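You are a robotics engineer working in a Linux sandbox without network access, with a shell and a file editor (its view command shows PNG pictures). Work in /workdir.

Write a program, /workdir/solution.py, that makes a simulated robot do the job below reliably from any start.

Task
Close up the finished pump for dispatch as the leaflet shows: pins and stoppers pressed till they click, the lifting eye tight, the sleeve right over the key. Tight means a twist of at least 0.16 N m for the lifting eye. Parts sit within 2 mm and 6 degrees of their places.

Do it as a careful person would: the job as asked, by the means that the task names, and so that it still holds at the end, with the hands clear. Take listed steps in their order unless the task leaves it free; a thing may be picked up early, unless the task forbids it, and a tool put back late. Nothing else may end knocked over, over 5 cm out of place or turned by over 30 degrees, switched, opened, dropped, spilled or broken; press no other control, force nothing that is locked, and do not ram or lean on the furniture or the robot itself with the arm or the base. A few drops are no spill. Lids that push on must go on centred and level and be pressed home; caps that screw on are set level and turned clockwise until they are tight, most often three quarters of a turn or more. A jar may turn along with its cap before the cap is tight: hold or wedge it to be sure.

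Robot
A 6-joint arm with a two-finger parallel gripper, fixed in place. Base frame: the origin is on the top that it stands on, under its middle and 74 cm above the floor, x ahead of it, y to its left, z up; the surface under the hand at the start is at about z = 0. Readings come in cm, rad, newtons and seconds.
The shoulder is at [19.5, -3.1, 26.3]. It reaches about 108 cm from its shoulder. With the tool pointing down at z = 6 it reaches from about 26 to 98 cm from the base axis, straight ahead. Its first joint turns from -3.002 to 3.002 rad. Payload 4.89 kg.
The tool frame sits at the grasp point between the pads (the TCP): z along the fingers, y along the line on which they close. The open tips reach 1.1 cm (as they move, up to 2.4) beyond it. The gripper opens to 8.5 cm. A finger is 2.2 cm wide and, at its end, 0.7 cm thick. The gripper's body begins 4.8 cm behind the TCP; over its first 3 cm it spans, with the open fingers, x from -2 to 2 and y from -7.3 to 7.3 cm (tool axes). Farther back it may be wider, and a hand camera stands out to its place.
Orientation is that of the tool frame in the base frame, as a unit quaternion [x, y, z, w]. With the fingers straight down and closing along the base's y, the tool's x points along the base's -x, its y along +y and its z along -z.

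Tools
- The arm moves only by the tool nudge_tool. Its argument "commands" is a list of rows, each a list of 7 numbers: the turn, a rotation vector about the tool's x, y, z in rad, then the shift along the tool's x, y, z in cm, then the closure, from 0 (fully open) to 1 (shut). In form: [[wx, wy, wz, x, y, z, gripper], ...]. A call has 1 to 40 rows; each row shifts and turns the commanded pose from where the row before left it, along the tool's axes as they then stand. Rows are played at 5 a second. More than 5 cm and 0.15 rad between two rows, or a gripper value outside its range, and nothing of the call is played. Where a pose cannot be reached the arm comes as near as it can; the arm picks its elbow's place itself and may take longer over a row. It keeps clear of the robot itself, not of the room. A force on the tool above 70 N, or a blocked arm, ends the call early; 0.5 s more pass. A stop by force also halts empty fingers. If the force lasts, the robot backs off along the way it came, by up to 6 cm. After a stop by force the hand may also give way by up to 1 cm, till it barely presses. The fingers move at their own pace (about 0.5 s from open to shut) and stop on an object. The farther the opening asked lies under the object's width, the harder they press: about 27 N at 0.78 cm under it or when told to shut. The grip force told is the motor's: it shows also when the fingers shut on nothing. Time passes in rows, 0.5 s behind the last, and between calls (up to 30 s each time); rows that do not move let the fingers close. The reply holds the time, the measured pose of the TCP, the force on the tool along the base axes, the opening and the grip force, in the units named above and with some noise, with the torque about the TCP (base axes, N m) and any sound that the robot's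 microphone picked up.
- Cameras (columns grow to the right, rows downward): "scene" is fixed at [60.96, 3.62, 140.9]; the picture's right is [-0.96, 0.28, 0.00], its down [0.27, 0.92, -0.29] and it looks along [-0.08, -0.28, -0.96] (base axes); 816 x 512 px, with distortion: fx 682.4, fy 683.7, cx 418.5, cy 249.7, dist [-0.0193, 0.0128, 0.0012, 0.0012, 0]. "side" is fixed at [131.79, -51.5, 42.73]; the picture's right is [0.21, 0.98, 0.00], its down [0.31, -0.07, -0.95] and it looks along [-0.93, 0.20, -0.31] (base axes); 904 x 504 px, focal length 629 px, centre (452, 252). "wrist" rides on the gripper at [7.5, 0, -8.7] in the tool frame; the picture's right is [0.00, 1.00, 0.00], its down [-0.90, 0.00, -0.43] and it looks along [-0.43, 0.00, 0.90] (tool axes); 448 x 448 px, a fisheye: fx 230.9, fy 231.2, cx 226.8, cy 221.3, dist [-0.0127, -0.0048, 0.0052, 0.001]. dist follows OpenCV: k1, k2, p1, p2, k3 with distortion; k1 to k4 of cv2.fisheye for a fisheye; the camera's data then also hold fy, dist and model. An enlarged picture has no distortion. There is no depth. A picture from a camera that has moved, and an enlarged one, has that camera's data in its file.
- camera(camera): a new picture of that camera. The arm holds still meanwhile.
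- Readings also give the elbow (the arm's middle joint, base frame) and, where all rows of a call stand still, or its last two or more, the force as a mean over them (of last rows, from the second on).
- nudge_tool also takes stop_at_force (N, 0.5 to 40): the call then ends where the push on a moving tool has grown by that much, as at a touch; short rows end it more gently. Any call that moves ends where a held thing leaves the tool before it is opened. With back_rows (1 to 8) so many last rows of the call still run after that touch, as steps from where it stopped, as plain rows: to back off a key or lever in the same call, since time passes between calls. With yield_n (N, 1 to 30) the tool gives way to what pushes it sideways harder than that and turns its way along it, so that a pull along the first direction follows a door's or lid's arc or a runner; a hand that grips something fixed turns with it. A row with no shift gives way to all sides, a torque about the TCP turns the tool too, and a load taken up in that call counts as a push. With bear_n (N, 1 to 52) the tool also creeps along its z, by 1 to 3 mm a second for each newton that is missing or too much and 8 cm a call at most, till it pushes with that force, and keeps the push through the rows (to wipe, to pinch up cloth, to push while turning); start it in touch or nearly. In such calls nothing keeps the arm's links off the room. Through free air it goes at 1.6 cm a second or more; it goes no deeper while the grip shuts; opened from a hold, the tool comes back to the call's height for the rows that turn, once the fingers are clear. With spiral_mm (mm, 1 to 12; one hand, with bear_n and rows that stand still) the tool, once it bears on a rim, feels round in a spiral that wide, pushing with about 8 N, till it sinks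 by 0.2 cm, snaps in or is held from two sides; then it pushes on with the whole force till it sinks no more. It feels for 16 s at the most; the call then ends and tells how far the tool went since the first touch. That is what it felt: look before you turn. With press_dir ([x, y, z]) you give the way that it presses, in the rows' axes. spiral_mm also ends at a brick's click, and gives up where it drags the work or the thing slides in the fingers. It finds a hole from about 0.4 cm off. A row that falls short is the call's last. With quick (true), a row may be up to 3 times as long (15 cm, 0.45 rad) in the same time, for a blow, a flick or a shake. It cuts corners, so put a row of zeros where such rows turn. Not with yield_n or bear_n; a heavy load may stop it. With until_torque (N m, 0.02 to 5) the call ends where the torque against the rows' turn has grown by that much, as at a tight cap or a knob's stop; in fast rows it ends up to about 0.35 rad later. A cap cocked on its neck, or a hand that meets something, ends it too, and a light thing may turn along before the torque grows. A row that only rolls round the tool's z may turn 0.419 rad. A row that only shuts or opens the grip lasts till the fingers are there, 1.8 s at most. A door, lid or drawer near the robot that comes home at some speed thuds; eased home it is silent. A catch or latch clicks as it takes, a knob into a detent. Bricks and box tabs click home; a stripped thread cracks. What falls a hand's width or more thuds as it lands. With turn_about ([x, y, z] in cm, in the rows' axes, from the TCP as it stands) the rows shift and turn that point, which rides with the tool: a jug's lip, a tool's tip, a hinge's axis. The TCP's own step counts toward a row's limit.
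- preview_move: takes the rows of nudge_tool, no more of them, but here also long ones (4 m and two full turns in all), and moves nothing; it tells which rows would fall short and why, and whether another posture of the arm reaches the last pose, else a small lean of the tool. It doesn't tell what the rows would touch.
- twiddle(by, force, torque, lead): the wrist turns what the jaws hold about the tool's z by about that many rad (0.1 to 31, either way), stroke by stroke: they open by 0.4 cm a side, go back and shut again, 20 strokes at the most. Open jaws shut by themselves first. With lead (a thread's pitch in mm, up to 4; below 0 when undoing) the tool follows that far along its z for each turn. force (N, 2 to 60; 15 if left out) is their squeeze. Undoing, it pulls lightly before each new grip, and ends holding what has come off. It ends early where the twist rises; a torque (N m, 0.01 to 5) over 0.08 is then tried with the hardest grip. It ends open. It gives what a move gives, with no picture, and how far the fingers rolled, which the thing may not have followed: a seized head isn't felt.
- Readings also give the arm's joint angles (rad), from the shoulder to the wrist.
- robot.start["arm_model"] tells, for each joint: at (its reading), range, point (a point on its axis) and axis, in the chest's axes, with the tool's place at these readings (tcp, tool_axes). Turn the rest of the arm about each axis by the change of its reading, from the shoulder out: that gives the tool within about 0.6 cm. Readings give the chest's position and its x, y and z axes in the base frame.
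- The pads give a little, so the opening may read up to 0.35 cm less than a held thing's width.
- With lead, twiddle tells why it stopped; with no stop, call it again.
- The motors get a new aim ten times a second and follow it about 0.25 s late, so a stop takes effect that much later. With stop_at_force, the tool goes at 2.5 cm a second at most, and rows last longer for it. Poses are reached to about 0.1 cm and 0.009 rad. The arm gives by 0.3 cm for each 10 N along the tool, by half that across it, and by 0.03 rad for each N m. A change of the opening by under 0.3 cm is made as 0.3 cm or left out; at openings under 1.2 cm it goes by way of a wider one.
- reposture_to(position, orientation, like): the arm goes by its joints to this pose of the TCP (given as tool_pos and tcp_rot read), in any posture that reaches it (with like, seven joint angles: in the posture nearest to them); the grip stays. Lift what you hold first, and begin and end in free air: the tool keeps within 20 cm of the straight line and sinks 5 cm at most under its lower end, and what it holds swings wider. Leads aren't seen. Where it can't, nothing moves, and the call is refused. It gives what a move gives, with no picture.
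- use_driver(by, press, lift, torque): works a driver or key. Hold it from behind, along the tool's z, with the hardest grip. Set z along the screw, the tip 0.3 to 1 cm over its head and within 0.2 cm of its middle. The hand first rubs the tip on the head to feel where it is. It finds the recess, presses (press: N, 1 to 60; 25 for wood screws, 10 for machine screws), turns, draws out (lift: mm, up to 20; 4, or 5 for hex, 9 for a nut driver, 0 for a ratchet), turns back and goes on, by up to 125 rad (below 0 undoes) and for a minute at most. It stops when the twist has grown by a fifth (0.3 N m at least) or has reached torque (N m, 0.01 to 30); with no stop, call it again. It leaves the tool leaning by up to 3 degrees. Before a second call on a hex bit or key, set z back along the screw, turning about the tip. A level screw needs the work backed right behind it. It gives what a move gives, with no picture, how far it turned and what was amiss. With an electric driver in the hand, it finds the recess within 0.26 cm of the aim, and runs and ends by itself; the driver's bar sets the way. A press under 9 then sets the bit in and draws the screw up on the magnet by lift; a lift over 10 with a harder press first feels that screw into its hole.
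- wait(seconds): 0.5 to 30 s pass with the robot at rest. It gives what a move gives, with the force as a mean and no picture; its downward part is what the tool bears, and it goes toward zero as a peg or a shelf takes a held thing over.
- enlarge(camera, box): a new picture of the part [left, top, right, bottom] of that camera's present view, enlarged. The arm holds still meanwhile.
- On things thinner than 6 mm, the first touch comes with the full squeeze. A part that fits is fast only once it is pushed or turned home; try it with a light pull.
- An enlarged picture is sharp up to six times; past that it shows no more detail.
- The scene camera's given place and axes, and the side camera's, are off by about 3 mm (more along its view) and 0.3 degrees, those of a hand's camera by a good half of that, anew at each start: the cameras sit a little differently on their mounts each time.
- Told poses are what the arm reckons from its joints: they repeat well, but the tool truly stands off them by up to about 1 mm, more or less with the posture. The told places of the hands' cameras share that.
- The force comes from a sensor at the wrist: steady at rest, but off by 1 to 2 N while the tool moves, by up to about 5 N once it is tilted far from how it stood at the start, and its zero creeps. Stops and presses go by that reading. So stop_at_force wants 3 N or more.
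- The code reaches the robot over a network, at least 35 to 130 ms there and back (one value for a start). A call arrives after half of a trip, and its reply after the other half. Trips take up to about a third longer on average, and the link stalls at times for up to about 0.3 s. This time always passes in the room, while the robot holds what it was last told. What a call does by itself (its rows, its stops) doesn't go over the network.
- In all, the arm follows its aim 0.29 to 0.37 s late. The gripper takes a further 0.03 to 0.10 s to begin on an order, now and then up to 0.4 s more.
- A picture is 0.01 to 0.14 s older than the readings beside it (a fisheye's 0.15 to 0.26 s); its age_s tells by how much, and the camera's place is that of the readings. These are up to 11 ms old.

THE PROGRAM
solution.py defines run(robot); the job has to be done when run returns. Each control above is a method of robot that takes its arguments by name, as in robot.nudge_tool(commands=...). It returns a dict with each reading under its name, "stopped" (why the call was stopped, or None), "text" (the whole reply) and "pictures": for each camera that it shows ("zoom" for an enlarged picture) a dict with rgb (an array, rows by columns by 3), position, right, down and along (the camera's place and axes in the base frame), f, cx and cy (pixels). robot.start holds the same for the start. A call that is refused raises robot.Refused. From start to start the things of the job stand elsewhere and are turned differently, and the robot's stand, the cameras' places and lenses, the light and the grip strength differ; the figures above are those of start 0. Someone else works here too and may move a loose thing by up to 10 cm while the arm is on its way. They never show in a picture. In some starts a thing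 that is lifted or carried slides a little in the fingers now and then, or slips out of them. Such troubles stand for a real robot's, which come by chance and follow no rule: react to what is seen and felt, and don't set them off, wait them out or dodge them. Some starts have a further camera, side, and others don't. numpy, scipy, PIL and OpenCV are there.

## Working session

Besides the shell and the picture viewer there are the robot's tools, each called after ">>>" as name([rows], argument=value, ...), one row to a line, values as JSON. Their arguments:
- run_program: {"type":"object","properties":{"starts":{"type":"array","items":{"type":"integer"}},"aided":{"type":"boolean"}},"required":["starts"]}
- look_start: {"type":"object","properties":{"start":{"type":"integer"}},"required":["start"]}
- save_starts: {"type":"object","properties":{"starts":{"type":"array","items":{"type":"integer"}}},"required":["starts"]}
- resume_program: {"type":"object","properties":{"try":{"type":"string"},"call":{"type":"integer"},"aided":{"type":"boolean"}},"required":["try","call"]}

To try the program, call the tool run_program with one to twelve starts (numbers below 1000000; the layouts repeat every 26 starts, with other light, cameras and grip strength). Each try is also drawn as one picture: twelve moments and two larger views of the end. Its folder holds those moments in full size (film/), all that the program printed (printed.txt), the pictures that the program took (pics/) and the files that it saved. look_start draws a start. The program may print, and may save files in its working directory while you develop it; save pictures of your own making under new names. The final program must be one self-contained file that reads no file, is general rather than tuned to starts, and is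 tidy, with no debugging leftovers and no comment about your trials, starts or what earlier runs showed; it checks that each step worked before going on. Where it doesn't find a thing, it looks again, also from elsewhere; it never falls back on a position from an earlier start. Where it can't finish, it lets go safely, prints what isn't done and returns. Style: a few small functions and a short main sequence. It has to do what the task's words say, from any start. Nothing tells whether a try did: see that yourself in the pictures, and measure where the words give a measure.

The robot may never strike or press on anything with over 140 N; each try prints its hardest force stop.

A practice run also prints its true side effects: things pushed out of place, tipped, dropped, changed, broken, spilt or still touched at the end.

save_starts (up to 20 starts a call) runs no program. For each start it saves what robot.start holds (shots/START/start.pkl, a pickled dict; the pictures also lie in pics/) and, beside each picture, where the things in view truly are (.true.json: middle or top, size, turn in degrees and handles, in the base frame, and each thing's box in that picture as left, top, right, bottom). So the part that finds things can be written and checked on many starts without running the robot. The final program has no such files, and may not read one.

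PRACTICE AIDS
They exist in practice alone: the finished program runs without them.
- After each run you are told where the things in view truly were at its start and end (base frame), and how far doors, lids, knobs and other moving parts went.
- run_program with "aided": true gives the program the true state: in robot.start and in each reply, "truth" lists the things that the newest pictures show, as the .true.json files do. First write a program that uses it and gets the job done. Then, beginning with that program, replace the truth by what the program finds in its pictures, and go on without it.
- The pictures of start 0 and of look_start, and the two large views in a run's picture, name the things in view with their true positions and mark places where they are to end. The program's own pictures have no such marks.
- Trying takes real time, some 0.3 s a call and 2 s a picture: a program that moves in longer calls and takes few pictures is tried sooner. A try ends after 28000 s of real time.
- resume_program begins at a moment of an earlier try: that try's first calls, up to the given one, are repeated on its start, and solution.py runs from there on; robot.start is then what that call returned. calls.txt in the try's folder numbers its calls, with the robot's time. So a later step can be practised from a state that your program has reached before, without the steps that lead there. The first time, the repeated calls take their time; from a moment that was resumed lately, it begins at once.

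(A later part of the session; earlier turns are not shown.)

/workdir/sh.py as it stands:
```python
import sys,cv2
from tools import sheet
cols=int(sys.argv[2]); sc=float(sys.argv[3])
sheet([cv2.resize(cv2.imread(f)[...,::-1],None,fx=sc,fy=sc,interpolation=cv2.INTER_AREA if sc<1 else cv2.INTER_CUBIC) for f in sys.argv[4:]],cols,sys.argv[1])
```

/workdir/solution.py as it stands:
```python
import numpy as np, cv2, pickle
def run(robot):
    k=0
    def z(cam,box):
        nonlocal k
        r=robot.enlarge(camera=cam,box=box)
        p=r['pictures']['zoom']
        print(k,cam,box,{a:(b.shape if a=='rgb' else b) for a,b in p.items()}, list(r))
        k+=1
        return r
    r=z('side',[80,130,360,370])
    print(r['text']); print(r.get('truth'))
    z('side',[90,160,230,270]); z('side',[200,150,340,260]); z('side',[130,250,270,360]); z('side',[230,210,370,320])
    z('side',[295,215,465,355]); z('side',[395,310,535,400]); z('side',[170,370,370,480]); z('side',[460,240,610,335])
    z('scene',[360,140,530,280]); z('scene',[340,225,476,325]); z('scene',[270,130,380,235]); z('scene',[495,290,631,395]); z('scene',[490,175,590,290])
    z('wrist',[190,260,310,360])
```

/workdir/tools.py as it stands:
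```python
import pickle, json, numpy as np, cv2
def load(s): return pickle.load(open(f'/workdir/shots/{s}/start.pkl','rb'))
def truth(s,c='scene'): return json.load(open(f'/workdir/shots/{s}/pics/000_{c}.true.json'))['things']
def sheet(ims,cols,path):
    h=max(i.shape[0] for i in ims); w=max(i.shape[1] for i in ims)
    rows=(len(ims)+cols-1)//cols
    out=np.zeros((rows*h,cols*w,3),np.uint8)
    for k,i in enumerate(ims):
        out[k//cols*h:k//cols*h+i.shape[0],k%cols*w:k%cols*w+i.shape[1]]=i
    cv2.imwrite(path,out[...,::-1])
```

View /workdir/v/a.png

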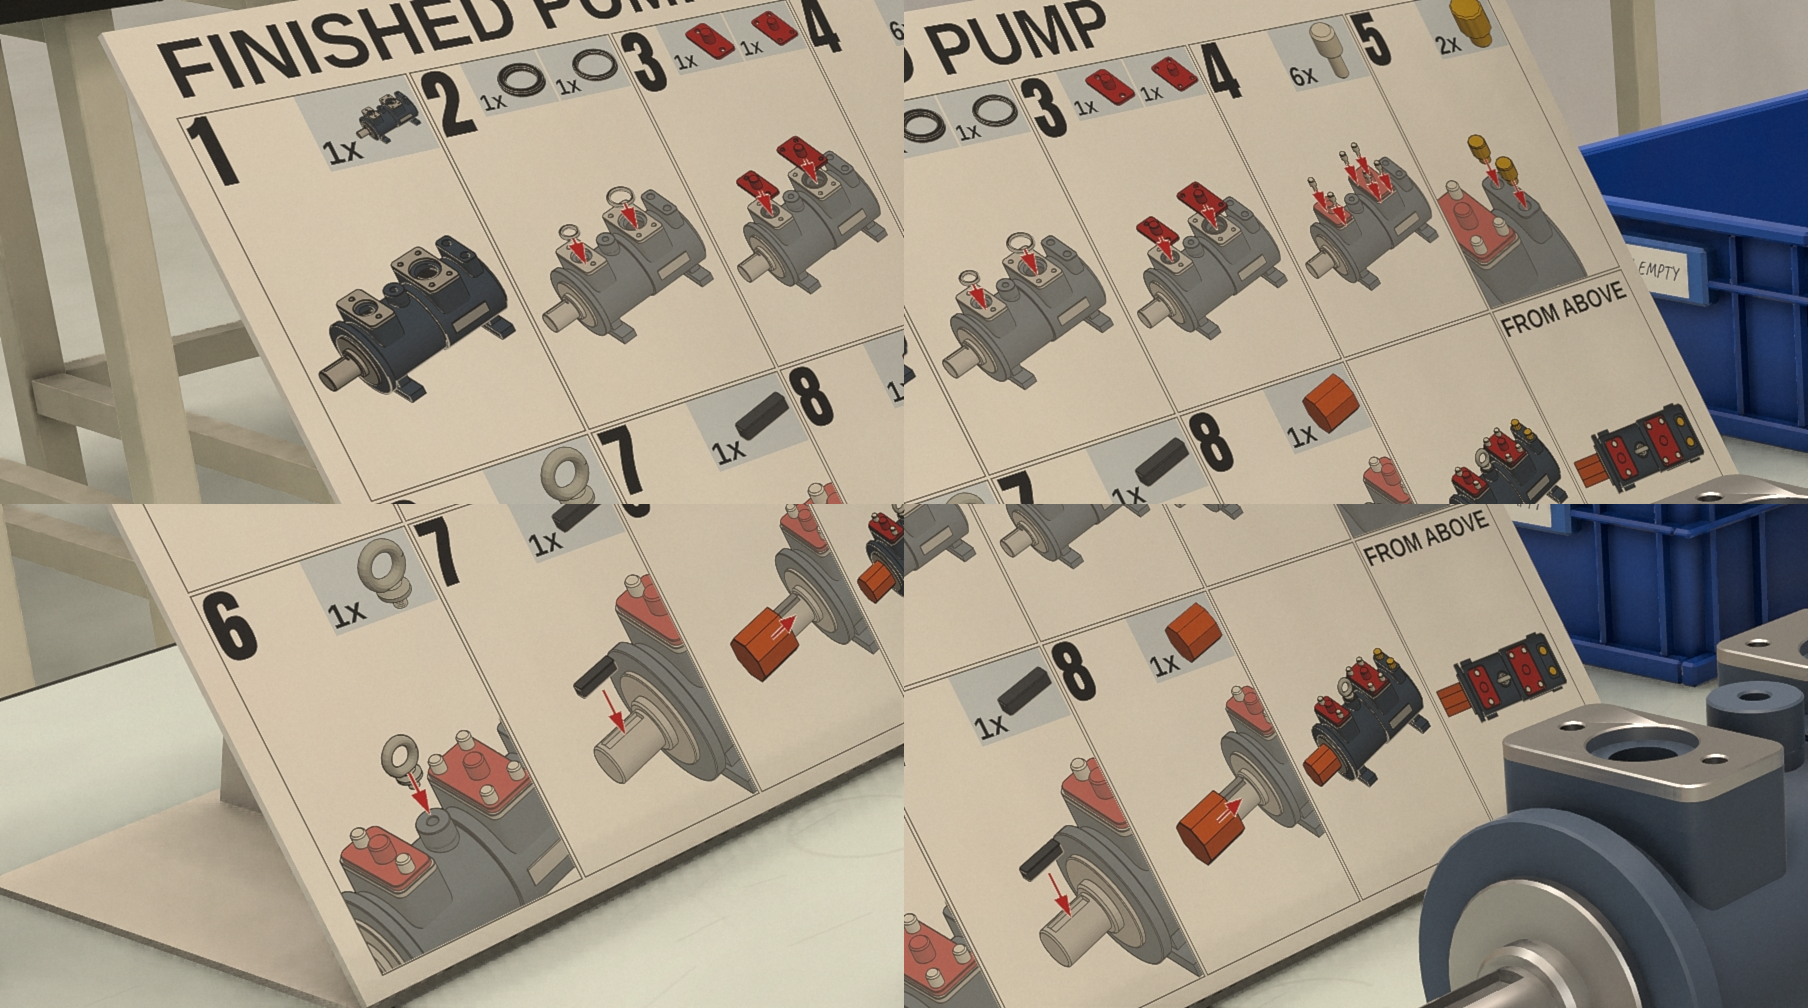

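View /workdir/v/b.png

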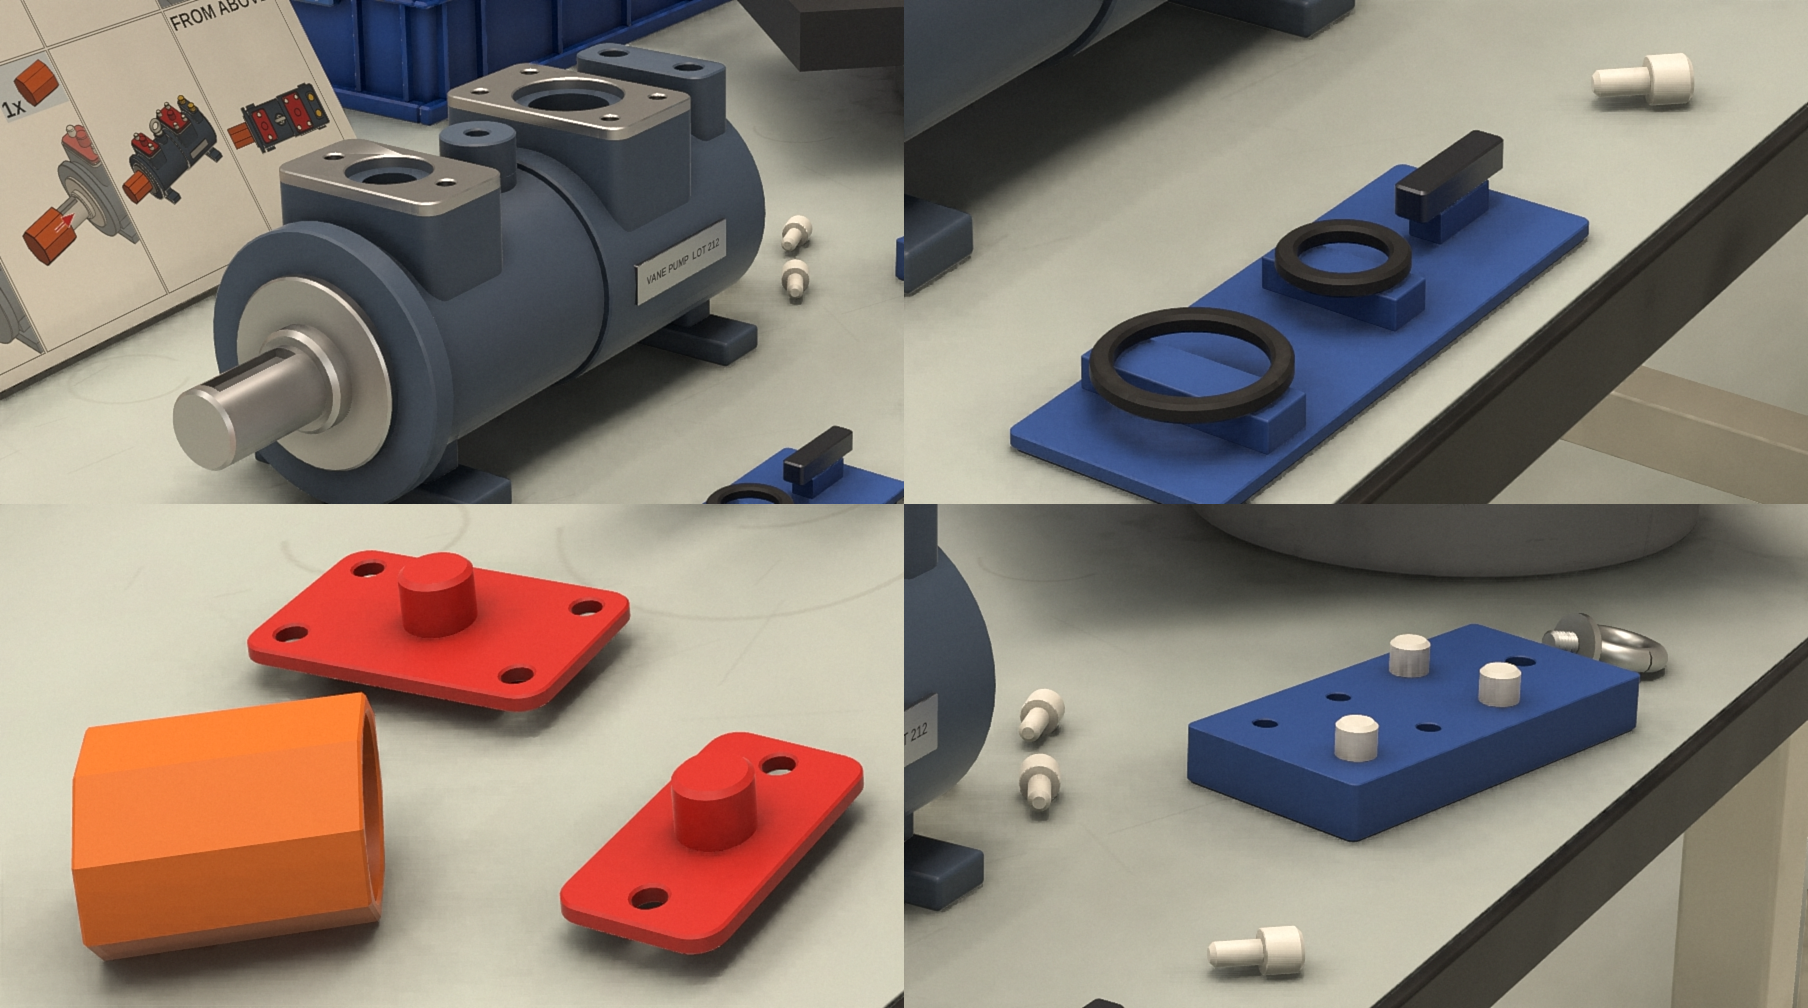

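View /workdir/v/c.png

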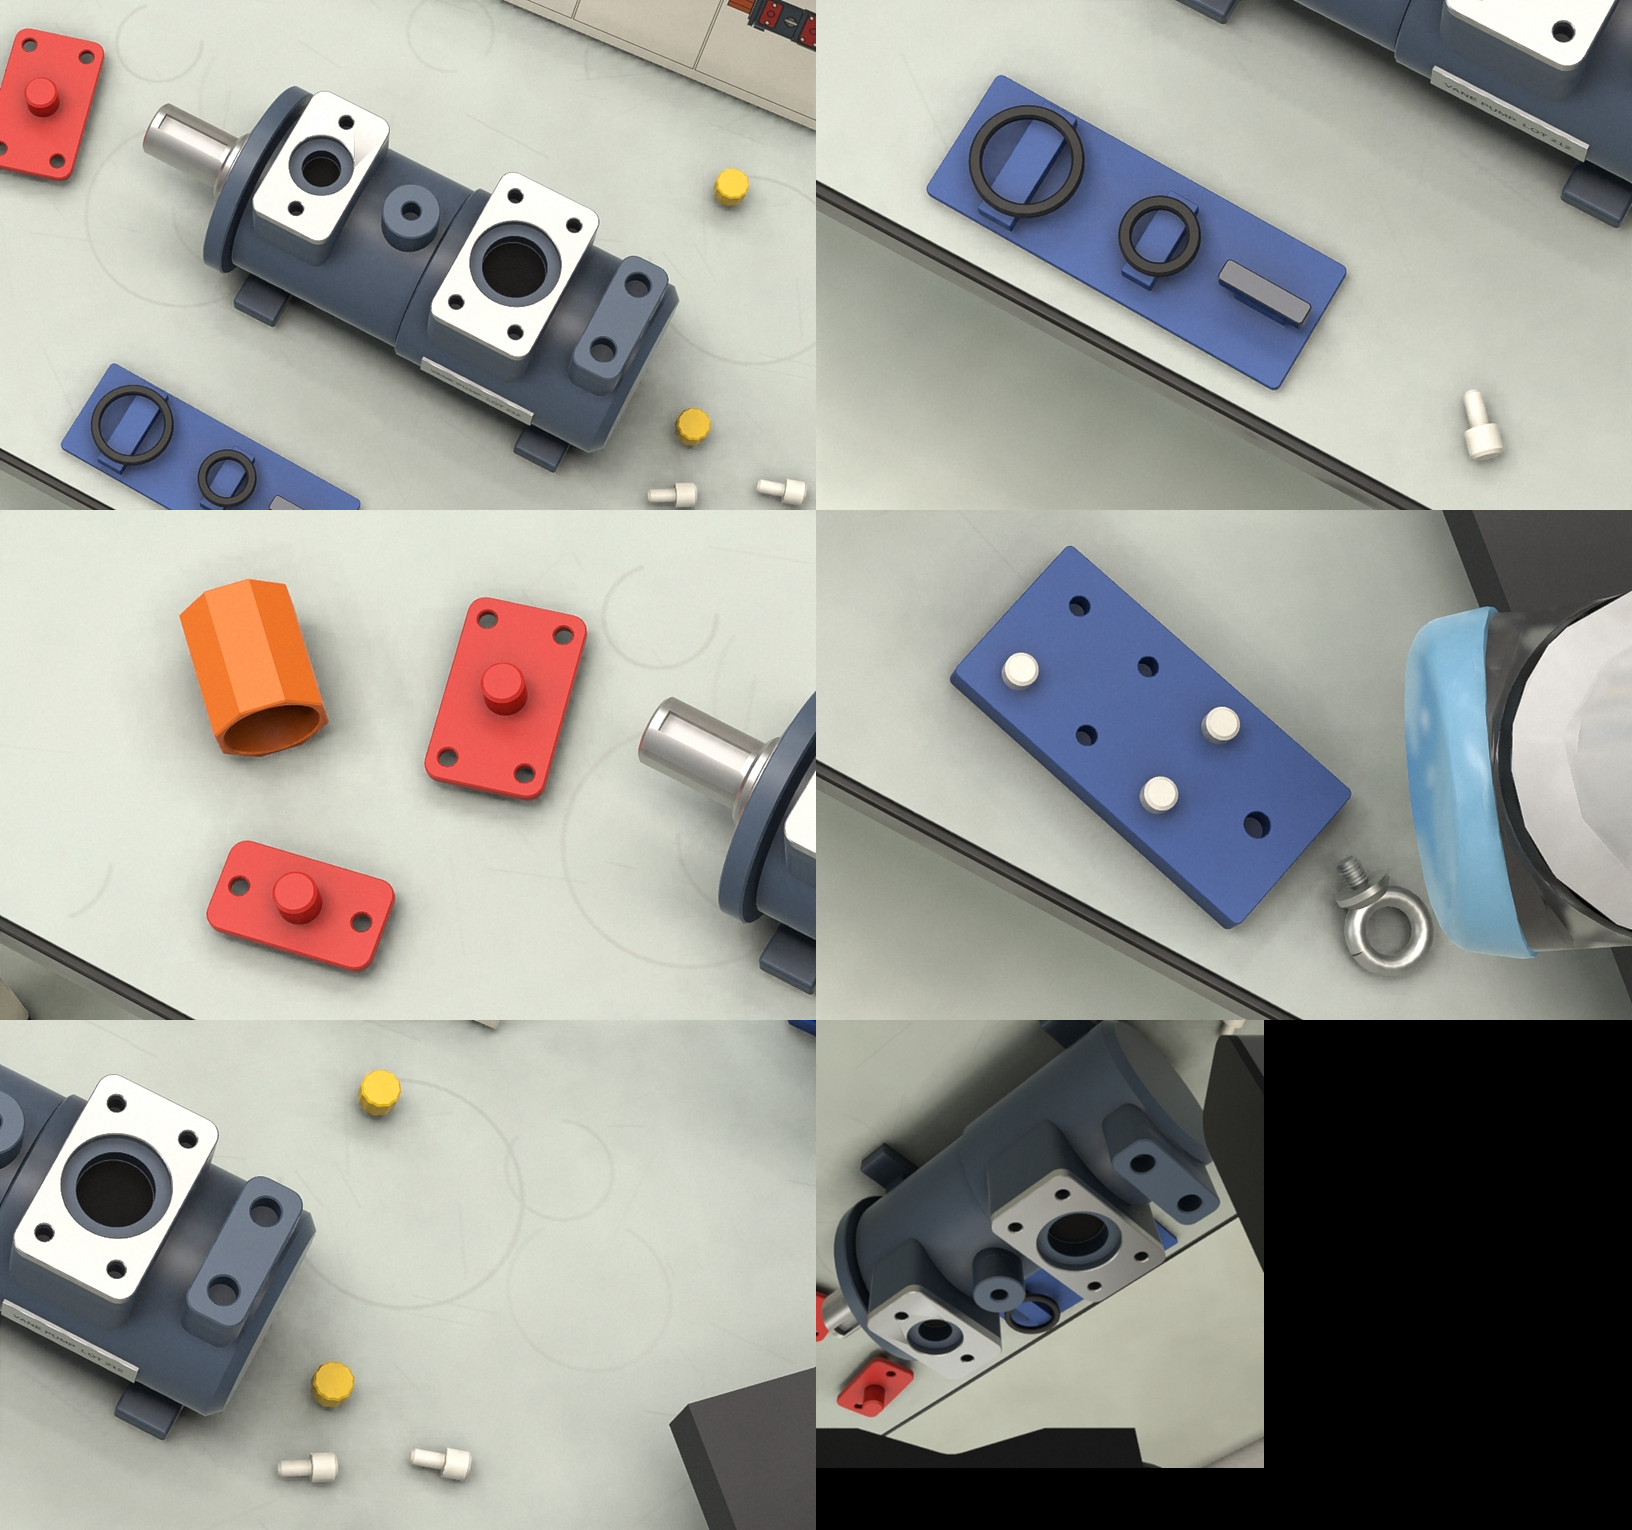

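```bash
cd /workdir; python3 -c "
from tools import *
import collections
S=collections.defaultdict(collections.Counter)
for s in range(26):
    T={}
    for c in ['scene','side','wrist']:
        for t in truth(s,c): T[(t['name'],tuple(t['centre']))]=t
    row=[]
    for t in T.values():
        S[t['name']][(tuple(t['size']),t['tilt'],t['centre'][2])]+=1
    r=[(round(np.hypot(*t['centre'][:2])),t['name'][:14]) for t in T.values() if t['name']!='leaflet']
    L=[t for t in T.values() if t['name']=='leaflet'][0]
    K=[t for t in T.values() if t['name']=='shaft key'][0]
    print(s,len(T),min(r),max(r),L['centre'],L['yaw'],K['centre'],K['yaw'],load(s)['joint angles'])
for k,v in S.items(): print(k,dict(v))
"
```

```text
0 16 (22, 'lifting eye') (94, 'shaft sleeve') [23.4, -65.5, 13.3] 139.0 [51.4, -30.0, 1.9] 134.0 [-1.792, -0.112, 0.0, 1.939, 1.827, 1.571, -1.794]Traceback (most recent call last):
  File "<string>", line 13, in <module>
    L=[t for t in T.values() if t['name']=='leaflet'][0]
      ~~~~~~~~~~~~~~~~~~~~~~~~~~~~~~~~~~~~~~~~~~~~~~~^^^
IndexError: list index out of range
```

```bash
cd /workdir; python3 sh.py v/a.png 3 0.66 shots/{1,2,3,5,8,11,14,17,24}/pics/000_side.png
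```

```text
(no output)
```

View /workdir/v/a.png

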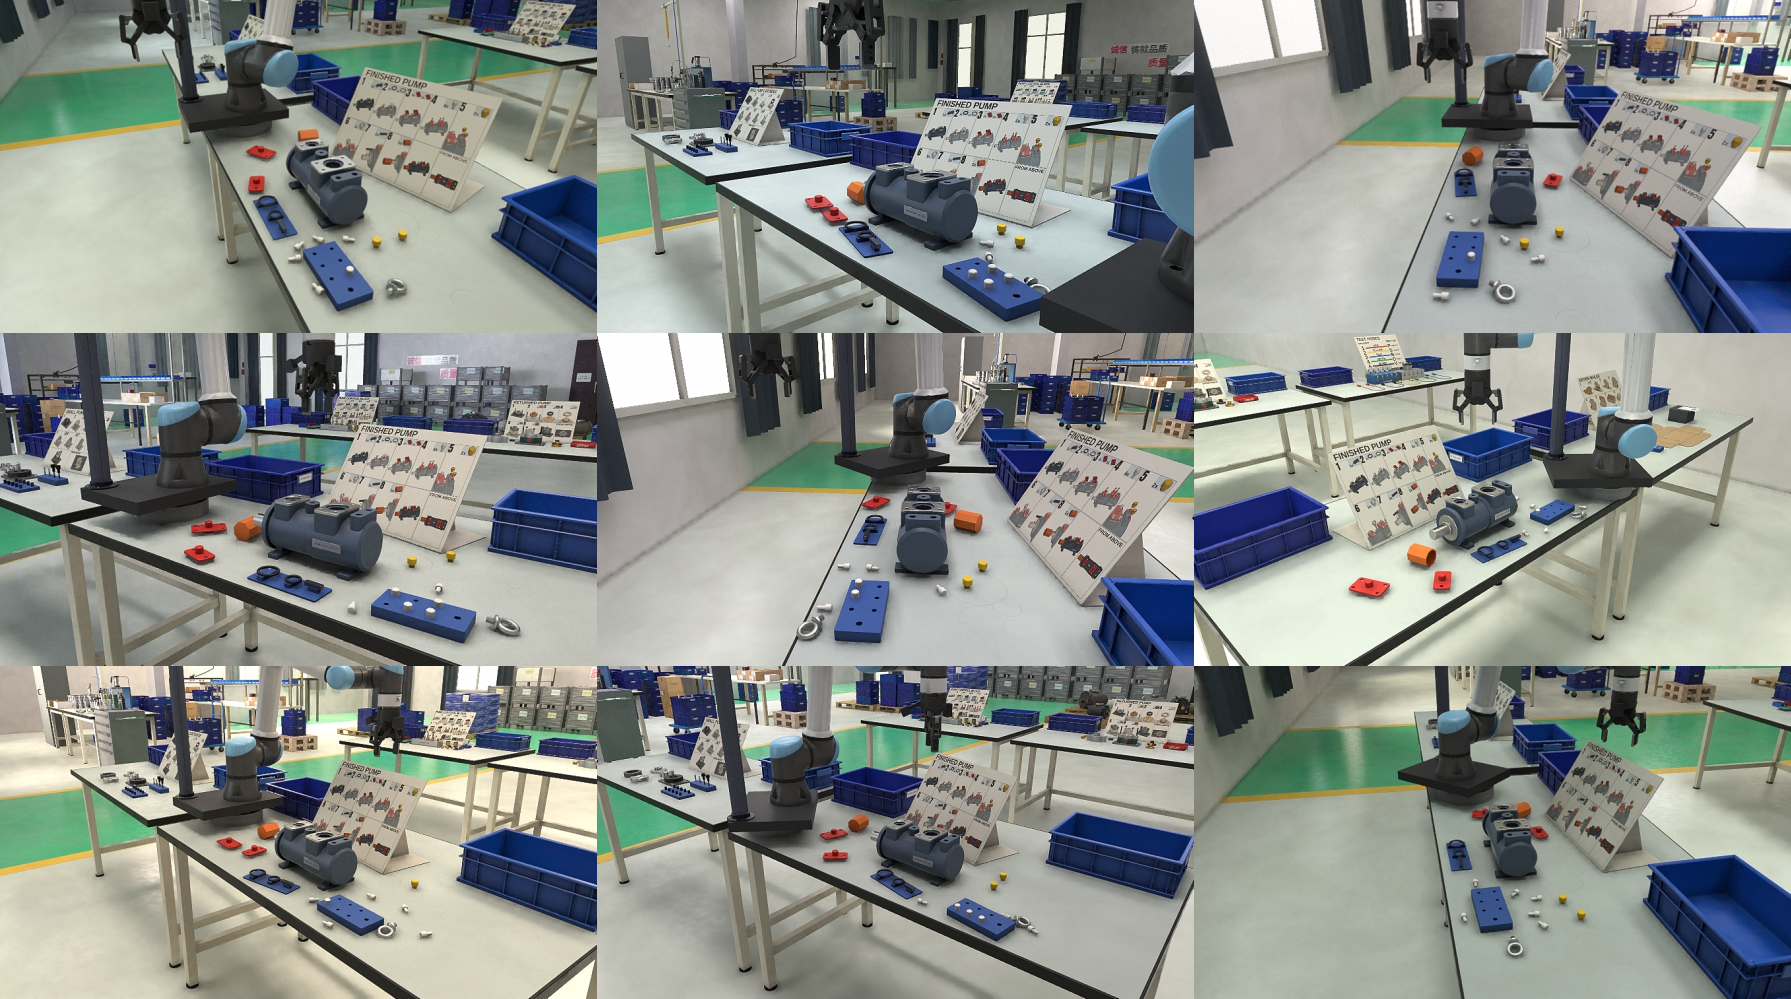

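```bash
cd /workdir; python3 -c "
from tools import *
import collections
S=collections.defaultdict(collections.Counter)
for s in range(26):
    T={}
    for c in ['scene','side','wrist']:
        for t in truth(s,c): T[(t['name'],tuple(t['centre']))]=t
    row=[]
    for t in T.values():
        S[t['name']][(tuple(t['size']),t['tilt'],t['centre'][2])]+=1
    r=[(round(np.hypot(*t['centre'][:2])),t['name'][:14]) for t in T.values() if t['name']!='leaflet']
    L=([t for t in T.values() if t['name']=='leaflet']+[dict(centre=0,yaw=0)])[0]
    K=[t for t in T.values() if t['name']=='shaft key'][0]
    E=[t for t in T.values() if t['name']=='lifting eye']
    print(s,len(T),min(r),max(r),L['centre'],L['yaw'],K['centre'],K['yaw'],[(e['centre'],e['yaw'],e['tilt']) for e in E])
for k,v in S.items(): print(k,dict(v))
for s in [0,1,2,8]: print(load(s)['arm_model'])
"
```

```text
0 16 (22, 'lifting eye') (94, 'shaft sleeve') [23.4, -65.5, 13.3] 139.0 [51.4, -30.0, 1.9] 134.0 [([21.8, -1.8, 0.9], 16.0, 103)]
1 15 (26, 'large port cov') (91, 'lifting eye') 0 0 [66.0, -9.2, 1.9] -1.0 [([91.0, 4.3, 0.9], -157.0, 102)]
2 16 (24, 'lifting eye') (86, 'large port cov') 0 0 [-4.1, 53.3, 1.9] -106.0 [([5.1, 23.7, 0.9], -17.0, 102)]
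3 16 (32, 'large port cov') (99, 'push pin') 0 0 [57.7, -7.5, 1.9] 9.0 [([97.6, 3.7, 0.9], -31.0, 103)]
4 16 (20, 'lifting eye') (95, 'shaft sleeve') [23.2, -60.8, 13.3] 132.0 [52.4, -31.6, 1.9] 124.0 [([18.0, -9.7, 0.9], -167.0, 102)]
5 16 (23, 'large port cov') (99, 'lifting eye') 0 0 [66.4, -18.8, 1.9] 0.0 [([98.2, -10.9, 0.9], 107.0, 102)]
6 16 (36, 'large port cov') (101, 'lifting eye') [58.7, 26.6, 13.3] 2.0 [62.6, -24.0, 1.9] 5.0 [([100.1, -12.1, 0.9], 112.0, 102)]
7 16 (33, 'large port cov') (90, 'lifting eye') 0 0 [57.5, -17.6, 1.9] -11.0 [([88.0, -18.7, 3.6], 91.0, 0)]
8 16 (33, 'large port cov') (95, 'lifting eye') 0 0 [39.0, -44.1, 1.9] -48.0 [([61.2, -72.1, 0.9], 9.0, 102)]
9 16 (26, 'large port cov') (102, 'lifting eye') [58.3, 25.1, 13.3] -15.0 [66.0, -24.4, 1.9] -3.0 [([99.8, -19.2, 0.9], -148.0, 102)]
10 16 (21, 'large port cov') (91, 'lifting eye') 0 0 [58.1, -11.8, 1.9] 6.0 [([89.2, -16.0, 0.9], -177.0, 102)]
11 16 (21, 'push pin') (99, 'large port cov') 0 0 [40.7, -36.9, 1.9] 127.0 [([24.3, -14.3, 0.9], -6.0, 102)]
12 16 (26, 'lifting eye') (95, 'large port cov') [60.2, -45.7, 13.3] 160.0 [55.2, 0.6, 1.9] -174.0 [([25.8, -0.5, 3.6], -90.0, 0)]
13 16 (35, 'small port cov') (108, 'push pin') 0 0 [41.6, -48.2, 1.9] -56.0 [([75.7, -66.1, 0.9], -24.0, 102)]
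14 16 (28, 'shaft sleeve') (106, 'push pin') [56.2, 17.3, 13.3] -7.0 [66.6, -22.0, 1.9] 13.0 [([99.0, -17.6, 0.9], 0.0, 102)]
15 16 (26, 'shaft sleeve') (104, 'lifting eye') 0 0 [72.3, -24.8, 1.9] -11.0 [([100.1, -27.8, 0.9], 66.0, 102)]
16 16 (21, 'large port cov') (100, 'push pin') [61.5, 24.9, 13.3] -2.0 [61.1, -9.2, 1.9] -5.0 [([99.3, -12.8, 0.9], 152.0, 102)]
17 16 (25, 'large port cov') (104, 'push pin') 0 0 [43.6, -55.1, 1.9] -57.0 [([68.9, -72.9, 0.9], 84.0, 102)]
18 16 (22, 'large port cov') (102, 'lifting eye') 0 0 [62.1, -21.1, 1.9] 10.0 [([99.4, -24.4, 0.9], -122.0, 102)]
19 16 (31, 'large port cov') (104, 'push pin') [54.1, 25.2, 13.3] 2.0 [68.6, -24.0, 1.9] 2.0 [([98.2, -15.7, 0.9], 163.0, 102)]
20 16 (27, 'lifting eye') (92, 'shaft sleeve') 0 0 [55.2, 0.8, 1.9] 178.0 [([25.6, -6.9, 0.9], 76.0, 102)]
21 16 (25, 'lifting eye') (100, 'large port cov') 0 0 [47.9, -32.0, 1.9] 139.0 [([24.0, -7.9, 3.6], -132.0, 0)]
22 16 (32, 'large port cov') (105, 'lifting eye') 0 0 [70.6, -22.5, 1.9] 4.0 [([103.4, -17.9, 0.9], -178.0, 102)]
23 16 (27, 'large port cov') (101, 'push pin') 0 0 [68.7, -2.9, 1.9] 9.0 [([100.4, 6.3, 0.9], -92.0, 102)]
24 16 (23, 'large port cov') (93, 'lifting eye') [5.5, 57.5, 13.3] 51.0 [45.5, 32.8, 1.9] 45.0 [([67.3, 64.5, 0.9], 130.0, 102)]
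25 16 (36, 'small port cov') (107, 'lifting eye') 0 0 [52.3, 49.3, 1.9] 44.0 [([66.3, 83.5, 0.9], -155.0, 102)]
large port seal {((4.7, 4.7, 0.5), 0, 1.7): 26}
large port cover {((5.6, 9.2, 2.9), 0, 1.5): 26}
small port seal {((3.4, 3.4, 0.5), 0, 1.7): 26}
small port cover {((4.4, 7.8, 2.9), 0, 1.5): 26}
shaft key {((4.0, 1.0, 0.9), 0, 1.9): 26}
shaft sleeve {((6.3, 5.0, 5.0), 0, 2.5): 26}
push pin {((1.4, 1.4, 2.8), 0, 1.9): 42, ((1.4, 1.4, 2.8), 90, 0.7): 114}
dust stopper {((2.0, 2.0, 2.2), 0, 1.1): 52}
lifting eye {((4.1, 2.4, 5.4), 103, 0.9): 2, ((4.1, 2.4, 5.4), 102, 0.9): 21, ((4.1, 2.4, 5.4), 0, 3.6): 3}
leaflet {((42.0, 19.3, 26.5), 0, 13.3): 9}
finished pump {((31.6, 11.6, 13.2), 0, 6.6): 11}
seal rest {((17.0, 6.0, 1.4), 0, 0.7): 5}
{'at': [-1.79315, -0.1124, 0.0, 1.93924, 1.82753, 1.5701, -1.7935], 'range': [[-2.96706, 2.96706], [-1.65806, 1.95477], [0.0, 0.0], [0.03491, 2.86234], [-1.15192, 4.76475], [-2.96706, 2.96706], [-3.05433, 3.05433]], 'point': [[6.0, 0.0, 0.0], [19.46, -3.04, 0.0], [19.46, -3.04, 0.0], [7.73, 4.5, 42.24], [-0.63, -32.49, 32.31], [11.76, -35.29, 32.31], [9.56, -45.05, 22.31]], 'axis': [[0.0, 0.0, 1.0], [0.9754, -0.2206, 0.0], [0.0, 0.0, 0.0], [0.9754, -0.2206, 0.0], [-0.9754, 0.2206, 0.0], [0.2206, 0.9754, -0.0007], [0.0005, -0.0008, -1.0]], 'slides': [False, False, False, False, False, False, False], 'tcp': [9.56, -45.06, 8.11], 'tool_axes': [[-1.0, -0.0002, -0.0005], [-0.0002, 1.0, -0.0008], [0.0005, -0.0008, -1.0]]}
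{'at': [-1.13324, -0.26721, 0.0, 2.02423, 1.75755, 1.57097, -1.1322], 'range': [[-2.96706, 2.96706], [-1.65806, 1.95477], [0.0, 0.0], [0.03491, 2.86234], [-1.15192, 4.76475], [-2.96706, 2.96706], [-3.05433, 3.05433]], 'point': [[6.0, 0.0, 0.0], [18.5, 5.85, 0.0], [18.5, 5.85, 0.0], [1.88, 10.46, 40.99], [18.2, -24.43, 33.74], [29.71, -19.05, 33.74], [33.94, -28.11, 23.75]], 'axis': [[0.0, 0.0, 1.0], [0.9058, 0.4238, 0.0], [0.0, 0.0, 0.0], [0.9058, 0.4238, 0.0], [-0.9058, -0.4238, 0.0], [-0.4238, 0.9058, -0.0006], [0.0002, -0.0006, -1.0]], 'slides': [False, False, False, False, False, False, False], 'tcp': [33.95, -28.12, 9.54], 'tool_axes': [[-1.0, 0.001, -0.0002], [0.001, 1.0, -0.0006], [0.0002, -0.0006, -1.0]]}
{'at': [1.68965, 0.02199, 0.0, 1.7832, 1.80537, 1.56835, 1.6893], 'range': [[-2.96706, 2.96706], [-1.65806, 1.95477], [0.0, 0.0], [0.03491, 2.86234], [-1.15192, 4.76475], [-2.96706, 2.96706], [-3.05433, 3.05433]], 'point': [[6.0, 0.0, 0.0], [-7.7, -1.64, 0.0], [-7.7, -1.64, 0.0], [5.19, 0.85, 42.49], [0.67, 38.71, 33.39], [-11.94, 37.2, 33.39], [-13.15, 47.13, 23.39]], 'axis': [[0.0, 0.0, 1.0], [-0.9929, -0.1186, 0.0], [0.0, 0.0, 0.0], [-0.9929, -0.1186, 0.0], [0.9929, 0.1186, 0.0], [0.1186, -0.9929, -0.0001], [-0.0025, -0.0001, -1.0]], 'slides': [False, False, False, False, False, False, False], 'tcp': [-13.18, 47.13, 9.19], 'tool_axes': [[-1.0, -0.0004, 0.0025], [-0.0004, 1.0, -0.0001], [-0.0025, -0.0001, -1.0]]}
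{'at': [-1.72857, 0.09477, 0.0, 1.70955, 1.80484, 1.57045, -1.72857], 'range': [[-2.96706, 2.96706], [-1.65806, 1.95477], [0.0, 0.0], [0.03491, 2.86234], [-1.15192, 4.76475], [-2.96706, 2.96706], [-3.05433, 3.05433]], 'point': [[6.0, 0.0, 0.0], [19.63, -2.17, 0.0], [19.63, -2.17, 0.0], [6.06, -4.08, 42.31], [0.06, -41.74, 33.24], [12.61, -43.74, 33.24], [11.04, -53.62, 23.25]], 'axis': [[0.0, 0.0, 1.0], [0.9876, -0.1572, 0.0], [0.0, 0.0, 0.0], [0.9876, -0.1572, 0.0], [-0.9876, 0.1572, 0.0], [0.1572, 0.9876, -0.0005], [0.0002, -0.0006, -1.0]], 'slides': [False, False, False, False, False, False, False], 'tcp': [11.04, -53.63, 9.04], 'tool_axes': [[-1.0, 0.0, -0.0002], [0.0, 1.0, -0.0006], [0.0002, -0.0006, -1.0]]}
```

```bash
cd /workdir; python3 -c "
from tools import *
for s in range(26):
    T={}
    for c in ['scene','side','wrist']:
        for t in truth(s,c): T[(t['name'],tuple(t['centre']))]=t
    for t in T.values():
        if t['name'] in('finished pump','seal rest'): print(s,{k:v for k,v in t.items() if k not in('box','size','tilt','foot_top_z')})
"
mkdir -p src
cat > src/core0.py <<'E'
import math, pickle
import numpy as np, cv2
from scipy.spatial.transform import Rotation

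def turn(v): return Rotation.from_rotvec(v).as_matrix()
def pose(p=(0,0,0), R=np.eye(3)):
    T=np.eye(4); T[:3,:3]=R; T[:3,3]=p; return T
def down(yaw=0., tilt=0.):
    """tool x towards azimuth yaw; tilt>0 points the fingers that way"""
    x=np.array([math.cos(yaw),math.sin(yaw),0]); z=np.array([0,0,-1.])
    return np.column_stack([x,np.cross(z,x),z])@turn([0,tilt,0])
class H:
    def __init__(s,robot):
        s.r=robot; s.cl=0.; s.log=[]; s.take(robot.start)
    def take(s,r):
        s.last=r
        if 'tool_pos' in r:
            s.T=pose(r['tool_pos'],Rotation.from_quat(r['tcp_rot']).as_matrix()); s.w=r['gripper_width']
        return r
    def rows(s,goals,step=4.5,ang=0.14):
        out=[]; A=s.T
        for B in goals:
            rv=Rotation.from_matrix(A[:3,:3].T@B[:3,:3]).as_rotvec(); d=B[:3,3]-A[:3,3]
            n=max(1,math.ceil(max(np.linalg.norm(d)/step,np.linalg.norm(rv)/ang)))
            for i in range(n):
                R=A[:3,:3]@turn(rv*i/n); out.append([*(rv/n),*(R.T@d/n),s.cl])
            A=B
        return [[float(v) for v in r] for r in out]
    def go(s,*goals,step=4.5,hold=0,say=False,**kw):
        rows=s.rows(goals,step)+[[0,0,0,0,0,0,s.cl]]*hold
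        for i in range(0,len(rows),40):
            r=s.take(s.r.nudge_tool(commands=rows[i:i+40],**kw))
            if r['stopped'] or say: print(s.brief())
            if r['stopped']: break
        return r
    def brief(s):
        return ' | '.join(l for l in s.last['text'].split('\n') if not l.startswith(('chest','elbow')))
    def grip(s,w,n=1):
        s.cl=float(np.clip(1-w/8.5,0,1)); return s.take(s.r.nudge_tool(commands=[[0,0,0,0,0,0,s.cl]]*n))
    def keep(s,p,tag):
        p=dict(p); p['T']=s.T.copy(); p['tag']=tag; p['w']=s.w; s.log.append(p); return p
    def shot(s,cam,tag=''):
        return s.keep(s.r.camera(camera=cam)['pictures'][cam],tag)
    def zoom(s,cam,box,tag=''):
        return s.keep(s.r.enlarge(camera=cam,box=[float(b) for b in box])['pictures']['zoom'],tag)
    def save(s): pickle.dump(s.log,open('log.pkl','wb'))
E

```

```text
2 {'name': 'finished pump', 'centre': [10.5, 60.0, 6.6], 'yaw': -90.0}
3 {'name': 'seal rest', 'centre': [51.5, -8.5, 0.7], 'yaw': 9.0}
5 {'name': 'finished pump', 'centre': [55.0, -4.5, 6.6], 'yaw': 0.0}
7 {'name': 'seal rest', 'centre': [51.4, -16.4, 0.7], 'yaw': -11.0}
8 {'name': 'seal rest', 'centre': [34.8, -39.5, 0.7], 'yaw': -48.0}
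10 {'name': 'finished pump', 'centre': [55.0, 0.5, 6.6], 'yaw': 0.0}
11 {'name': 'finished pump', 'centre': [35.0, -49.9, 6.6], 'yaw': 135.0}
13 {'name': 'finished pump', 'centre': [49.9, -35.0, 6.6], 'yaw': -45.0}
15 {'name': 'finished pump', 'centre': [60.0, -9.5, 6.6], 'yaw': 0.0}
17 {'name': 'finished pump', 'centre': [46.3, -38.5, 6.6], 'yaw': -45.0}
18 {'name': 'seal rest', 'centre': [56.0, -22.2, 0.7], 'yaw': 10.0}
20 {'name': 'finished pump', 'centre': [60.0, -10.5, 6.6], 'yaw': 180.0}
21 {'name': 'finished pump', 'centre': [42.1, -42.8, 6.6], 'yaw': 135.0}
22 {'name': 'finished pump', 'centre': [60.0, -9.5, 6.6], 'yaw': 0.0}
23 {'name': 'finished pump', 'centre': [60.0, 10.5, 6.6], 'yaw': 0.0}
25 {'name': 'seal rest', 'centre': [47.8, 45.0, 0.7], 'yaw': 44.0}
```

```bash
cd /workdir; python3 -c "
from tools import *
for t in truth(22): print(t['name'],t['centre'],t['yaw'],t['tilt'])
d=load(22); print(d['joint angles'], d['pictures']['side']['position'])
"
cat > src/e1.py <<'E'
CAM=np.array([7.5,0,-8.7]); ALONG=np.array([-0.43,0,0.9028])
def view(target,dist,yaw,tilt=0.):
    R=down(yaw,tilt); return pose(np.array(target)-R@(CAM+ALONG*dist),R)
def box(z): h=224/z; return [226.8-h,221.3-h,226.8+h,221.3+h]
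def run(robot):
    h=H(robot)
    try:
        for yaw in [math.pi, 1.7, 0.2, -1.7]:
            if yaw==-1.7: h.go(view([60,-9.5,13],28,1.7)); h.go(view([60,-9.5,13],28,math.pi))
            for tx in [68,58,48]:
                h.go(view([tx,-9.5,13 if tx>50 else 9],24 if tx>50 else 28,yaw),hold=2,say=(tx==68))
                h.zoom('wrist',box(3),f'pump {tx} {yaw:.1f}')
        h.go(view([60,-9.5,13],28,math.pi),hold=2)
        for w in [8.5,5,2,0]:
            h.grip(w,4); print(h.brief()); h.shot('wrist',f'open {w}'); h.zoom('wrist',[127,180,327,380],f'open {w}')
        h.grip(8.5,3)
        h.shot('side','side'); h.shot('scene','scene')
    finally: h.save()
E
cat src/core0.py src/e1.py > solution.py
```

```text
large port seal [59.2, -23.3, 1.7] 4.0 0
large port cover [30.2, -11.6, 1.5] -85.0 0
small port seal [65.6, -22.9, 1.7] 4.0 0
small port cover [34.6, -23.1, 1.5] -149.0 0
shaft key [70.6, -22.5, 1.9] 4.0 0
shaft sleeve [35.9, 0.3, 2.5] 96.0 0
push pin [89.4, -25.6, 0.7] -140.0 90
push pin [86.6, -21.5, 1.9] 0.0 0
push pin [96.7, -24.1, 0.7] -44.0 90
push pin [82.8, -17.5, 1.9] 0.0 0
push pin [86.6, -17.5, 1.9] 0.0 0
push pin [91.4, -9.9, 0.7] 28.0 90
dust stopper [74.5, 7.3, 1.1] 177.0 0
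dust stopper [81.8, -12.5, 1.1] -71.0 0
lifting eye [103.4, -17.9, 0.9] -178.0 102
finished pump [60.0, -9.5, 6.6] 0.0 0
[-0.976, -0.152, 0.0, 1.852, 1.7, 1.571, -0.974] [135.63 -74.5   34.28]
```

>>> run_program(starts=[22])

```text
start 22: the program ran to its end; ended at 47 s after 42 calls; force stops 0; side effects: none; picture: runs/005_start22/film.png
truly, at the start (base frame, cm): large port seal middle [59.2, -23.3, 1.7], turned 4.0 degrees; large port cover middle [30.2, -11.6, 1.5], turned -85.0 degrees; small port seal middle [65.6, -22.9, 1.7], turned 4.0 degrees; small port cover middle [34.6, -23.1, 1.5], turned -149.0 degrees; shaft key middle [70.6, -22.5, 1.9], turned 4.0 degrees; shaft sleeve middle [35.9, 0.3, 2.5], turned 96.0 degrees; push pin middle [89.4, -25.6, 0.7], turned -140.0 degrees; push pin middle [86.6, -21.5, 1.9], turned 0.0 degrees; push pin middle [96.7, -24.1, 0.7], turned -44.0 degrees; push pin middle [82.8, -17.5, 1.9], turned 0.0 degrees; push pin middle [86.6, -17.5, 1.9], turned 0.0 degrees; push pin middle [91.4, -9.9, 0.7], turned 28.0 degrees; dust stopper middle [74.5, 7.3, 1.1], turned 177.0 degrees; dust stopper middle [81.8, -12.5, 1.1], turned -71.0 degrees; lifting eye middle [103.4, -17.9, 0.9], turned -178.0 degrees; finished pump middle [60.0, -9.5, 6.6], turned 0.0 degrees
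truly, at the end (base frame, cm): large port seal middle [59.2, -23.3, 1.7], turned 4.0 degrees; large port cover middle [30.2, -11.6, 1.5], turned -85.0 degrees; small port seal middle [65.6, -22.9, 1.7], turned 4.0 degrees; small port cover middle [34.6, -23.1, 1.5], turned -149.0 degrees; shaft key middle [70.6, -22.5, 1.9], turned 4.0 degrees; shaft sleeve middle [35.9, 0.3, 2.5], turned 96.0 degrees; push pin middle [89.4, -25.6, 0.7], turned -140.0 degrees; push pin middle [86.6, -21.5, 1.9], turned 0.0 degrees; push pin middle [96.7, -24.1, 0.7], turned -44.0 degrees; push pin middle [82.8, -17.5, 1.9], turned 0.0 degrees; push pin middle [86.6, -17.5, 1.9], turned 0.0 degrees; push pin middle [91.4, -9.9, 0.7], turned 28.0 degrees; dust stopper middle [74.5, 7.3, 1.1], turned 177.0 degrees; dust stopper middle [81.8, -12.5, 1.1], turned -71.0 degrees; lifting eye middle [103.4, -17.9, 0.9], turned -178.0 degrees; finished pump middle [60.0, -9.5, 6.6], turned 0.0 degrees
: [-0.384, 0.307, 0.0, 1.702, 2.009, 1.571, -0.384] | joints allow a turn about the tool's z of: [3.316, -2.618]
t: 9.9 | tool_pos: [67.62, -6.68, 25.92] | tcp_rot: [0.659, 0.752, 0.0, 0.001] | ft_force: [-0.3, 0.0, 0.1] | mean force: [0.26, 0.05, 0.02] | torque: [0.0, -0.04, -0.01] | gripper_width: 8.51 | gripper_force: 0.1 | joint angles: [-0.326, 0.354, 0.0, 1.639, 1.995, 1.573, 1.112] | joints allow a turn about the tool's z of: [1.92, -4.189]
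t: 17.1 | tool_pos: [70.74, -8.92, 25.96] | tcp_rot: [0.995, 0.1, 0.001, -0.002] | ft_force: [-0.3, 0.1, 0.2] | mean force: [0.19, 0.02, 0.32] | torque: [-0.01, -0.03, 0.01] | gripper_width: 8.51 | gripper_force: 0.0 | joint angles: [-0.346, 0.429, 0.0, 1.529, 1.957, 1.567, 2.595] | joints allow a turn about the tool's z of: [0.349, -5.585]
t: 30.0 | tool_pos: [67.63, -12.37, 26.04] | tcp_rot: [-0.66, 0.751, 0.001, -0.002] | ft_force: [-0.5, 0.0, 0.5] | mean force: [0.0, 0.0, 0.28] | torque: [0.0, -0.07, -0.01] | gripper_width: 8.51 | gripper_force: 0.0 | joint angles: [-0.412, 0.374, 0.0, 1.606, 1.977, 1.573, -1.854] | joints allow a turn about the tool's z of: [4.887, -1.047]
t: 38.7 | tool_pos: [55.47, -9.56, 29.66] | tcp_rot: [0.0, 1.0, 0.0, 0.002] | ft_force: [-0.2, 0.1, 0.3] | mean force: [-0.33, -0.14, 0.34] | torque: [-0.02, -0.03, 0.0] | gripper_width: 8.51 | gripper_force: 0.1 | joint angles: [-0.461, 0.052, 0.0, 1.908, 1.963, 1.569, -0.459] | joints allow a turn about the tool's z of: [3.491, -2.443]
t: 40.7 | tool_pos: [55.47, -9.56, 29.66] | tcp_rot: [0.0, 1.0, 0.0, 0.002] | ft_force: [-0.4, -0.1, 0.3] | mean force: [-0.34, -0.14, 0.33] | torque: [0.01, -0.05, 0.01] | gripper_width: 5.01 | gripper_force: 0.1 | joint angles: [-0.461, 0.052, 0.0, 1.908, 1.963, 1.569, -0.459] | joints allow a turn about the tool's z of: [3.491, -2.443]
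t: 42.6 | tool_pos: [55.47, -9.56, 29.65] | tcp_rot: [0.0, 1.0, 0.0, 0.002] | ft_force: [-0.4, -0.1, 0.3] | mean force: [-0.35, -0.13, 0.33] | torque: [0.0, -0.04, 0.01] | gripper_width: 1.99 | gripper_force: 0.0 | joint angles: [-0.461, 0.052, 0.0, 1.908, 1.963, 1.569, -0.459] | joints allow a turn about the tool's z of: [3.491, -2.443]
t: 44.6 | tool_pos: [55.47, -9.56, 29.65] | tcp_rot: [0.0, 1.0, 0.0, 0.002] | ft_force: [-0.4, -0.2, 0.1] | mean force: [-0.36, -0.12, 0.34] | torque: [0.03, -0.05, 0.0] | gripper_width: 0.0 | gripper_force: 30.8 | joint angles: [-0.461, 0.052, 0.0, 1.908, 1.963, 1.569, -0.459] | joints allow a turn about the tool's z of: [3.491, -2.443]
```

```bash
cd /workdir; ls runs/005_start22; cat > lg.py <<'E'
import sys,pickle,cv2,numpy as np
from tools import sheet
def loadlog(r):
    import glob
    return pickle.load(open(glob.glob(f'/workdir/runs/{int(r):03d}_*/log.pkl')[0],'rb'))
if __name__=='__main__':
    L=loadlog(sys.argv[1]); cols=int(sys.argv[2]); sc=float(sys.argv[3]); idx=eval(sys.argv[4]) if len(sys.argv)>4 else range(len(L))
    ims=[]
    for i in idx:
        im=cv2.resize(L[i]['rgb'],None,fx=sc,fy=sc,interpolation=cv2.INTER_AREA if sc<1 else cv2.INTER_CUBIC).copy(); cv2.putText(im,f"{i} {L[i]['tag']}",(4,14),0,0.45,(255,0,255),1); ims.append(im)
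    sheet(ims,cols,'v/a.png')
E
python3 lg.py 5 4 1 "[0,1,2,3,4,5,8,11,12,13,17,19]"
```

```text
calls.txt
film
film.png
log.pkl
pics
printed.txt
solution.py
```

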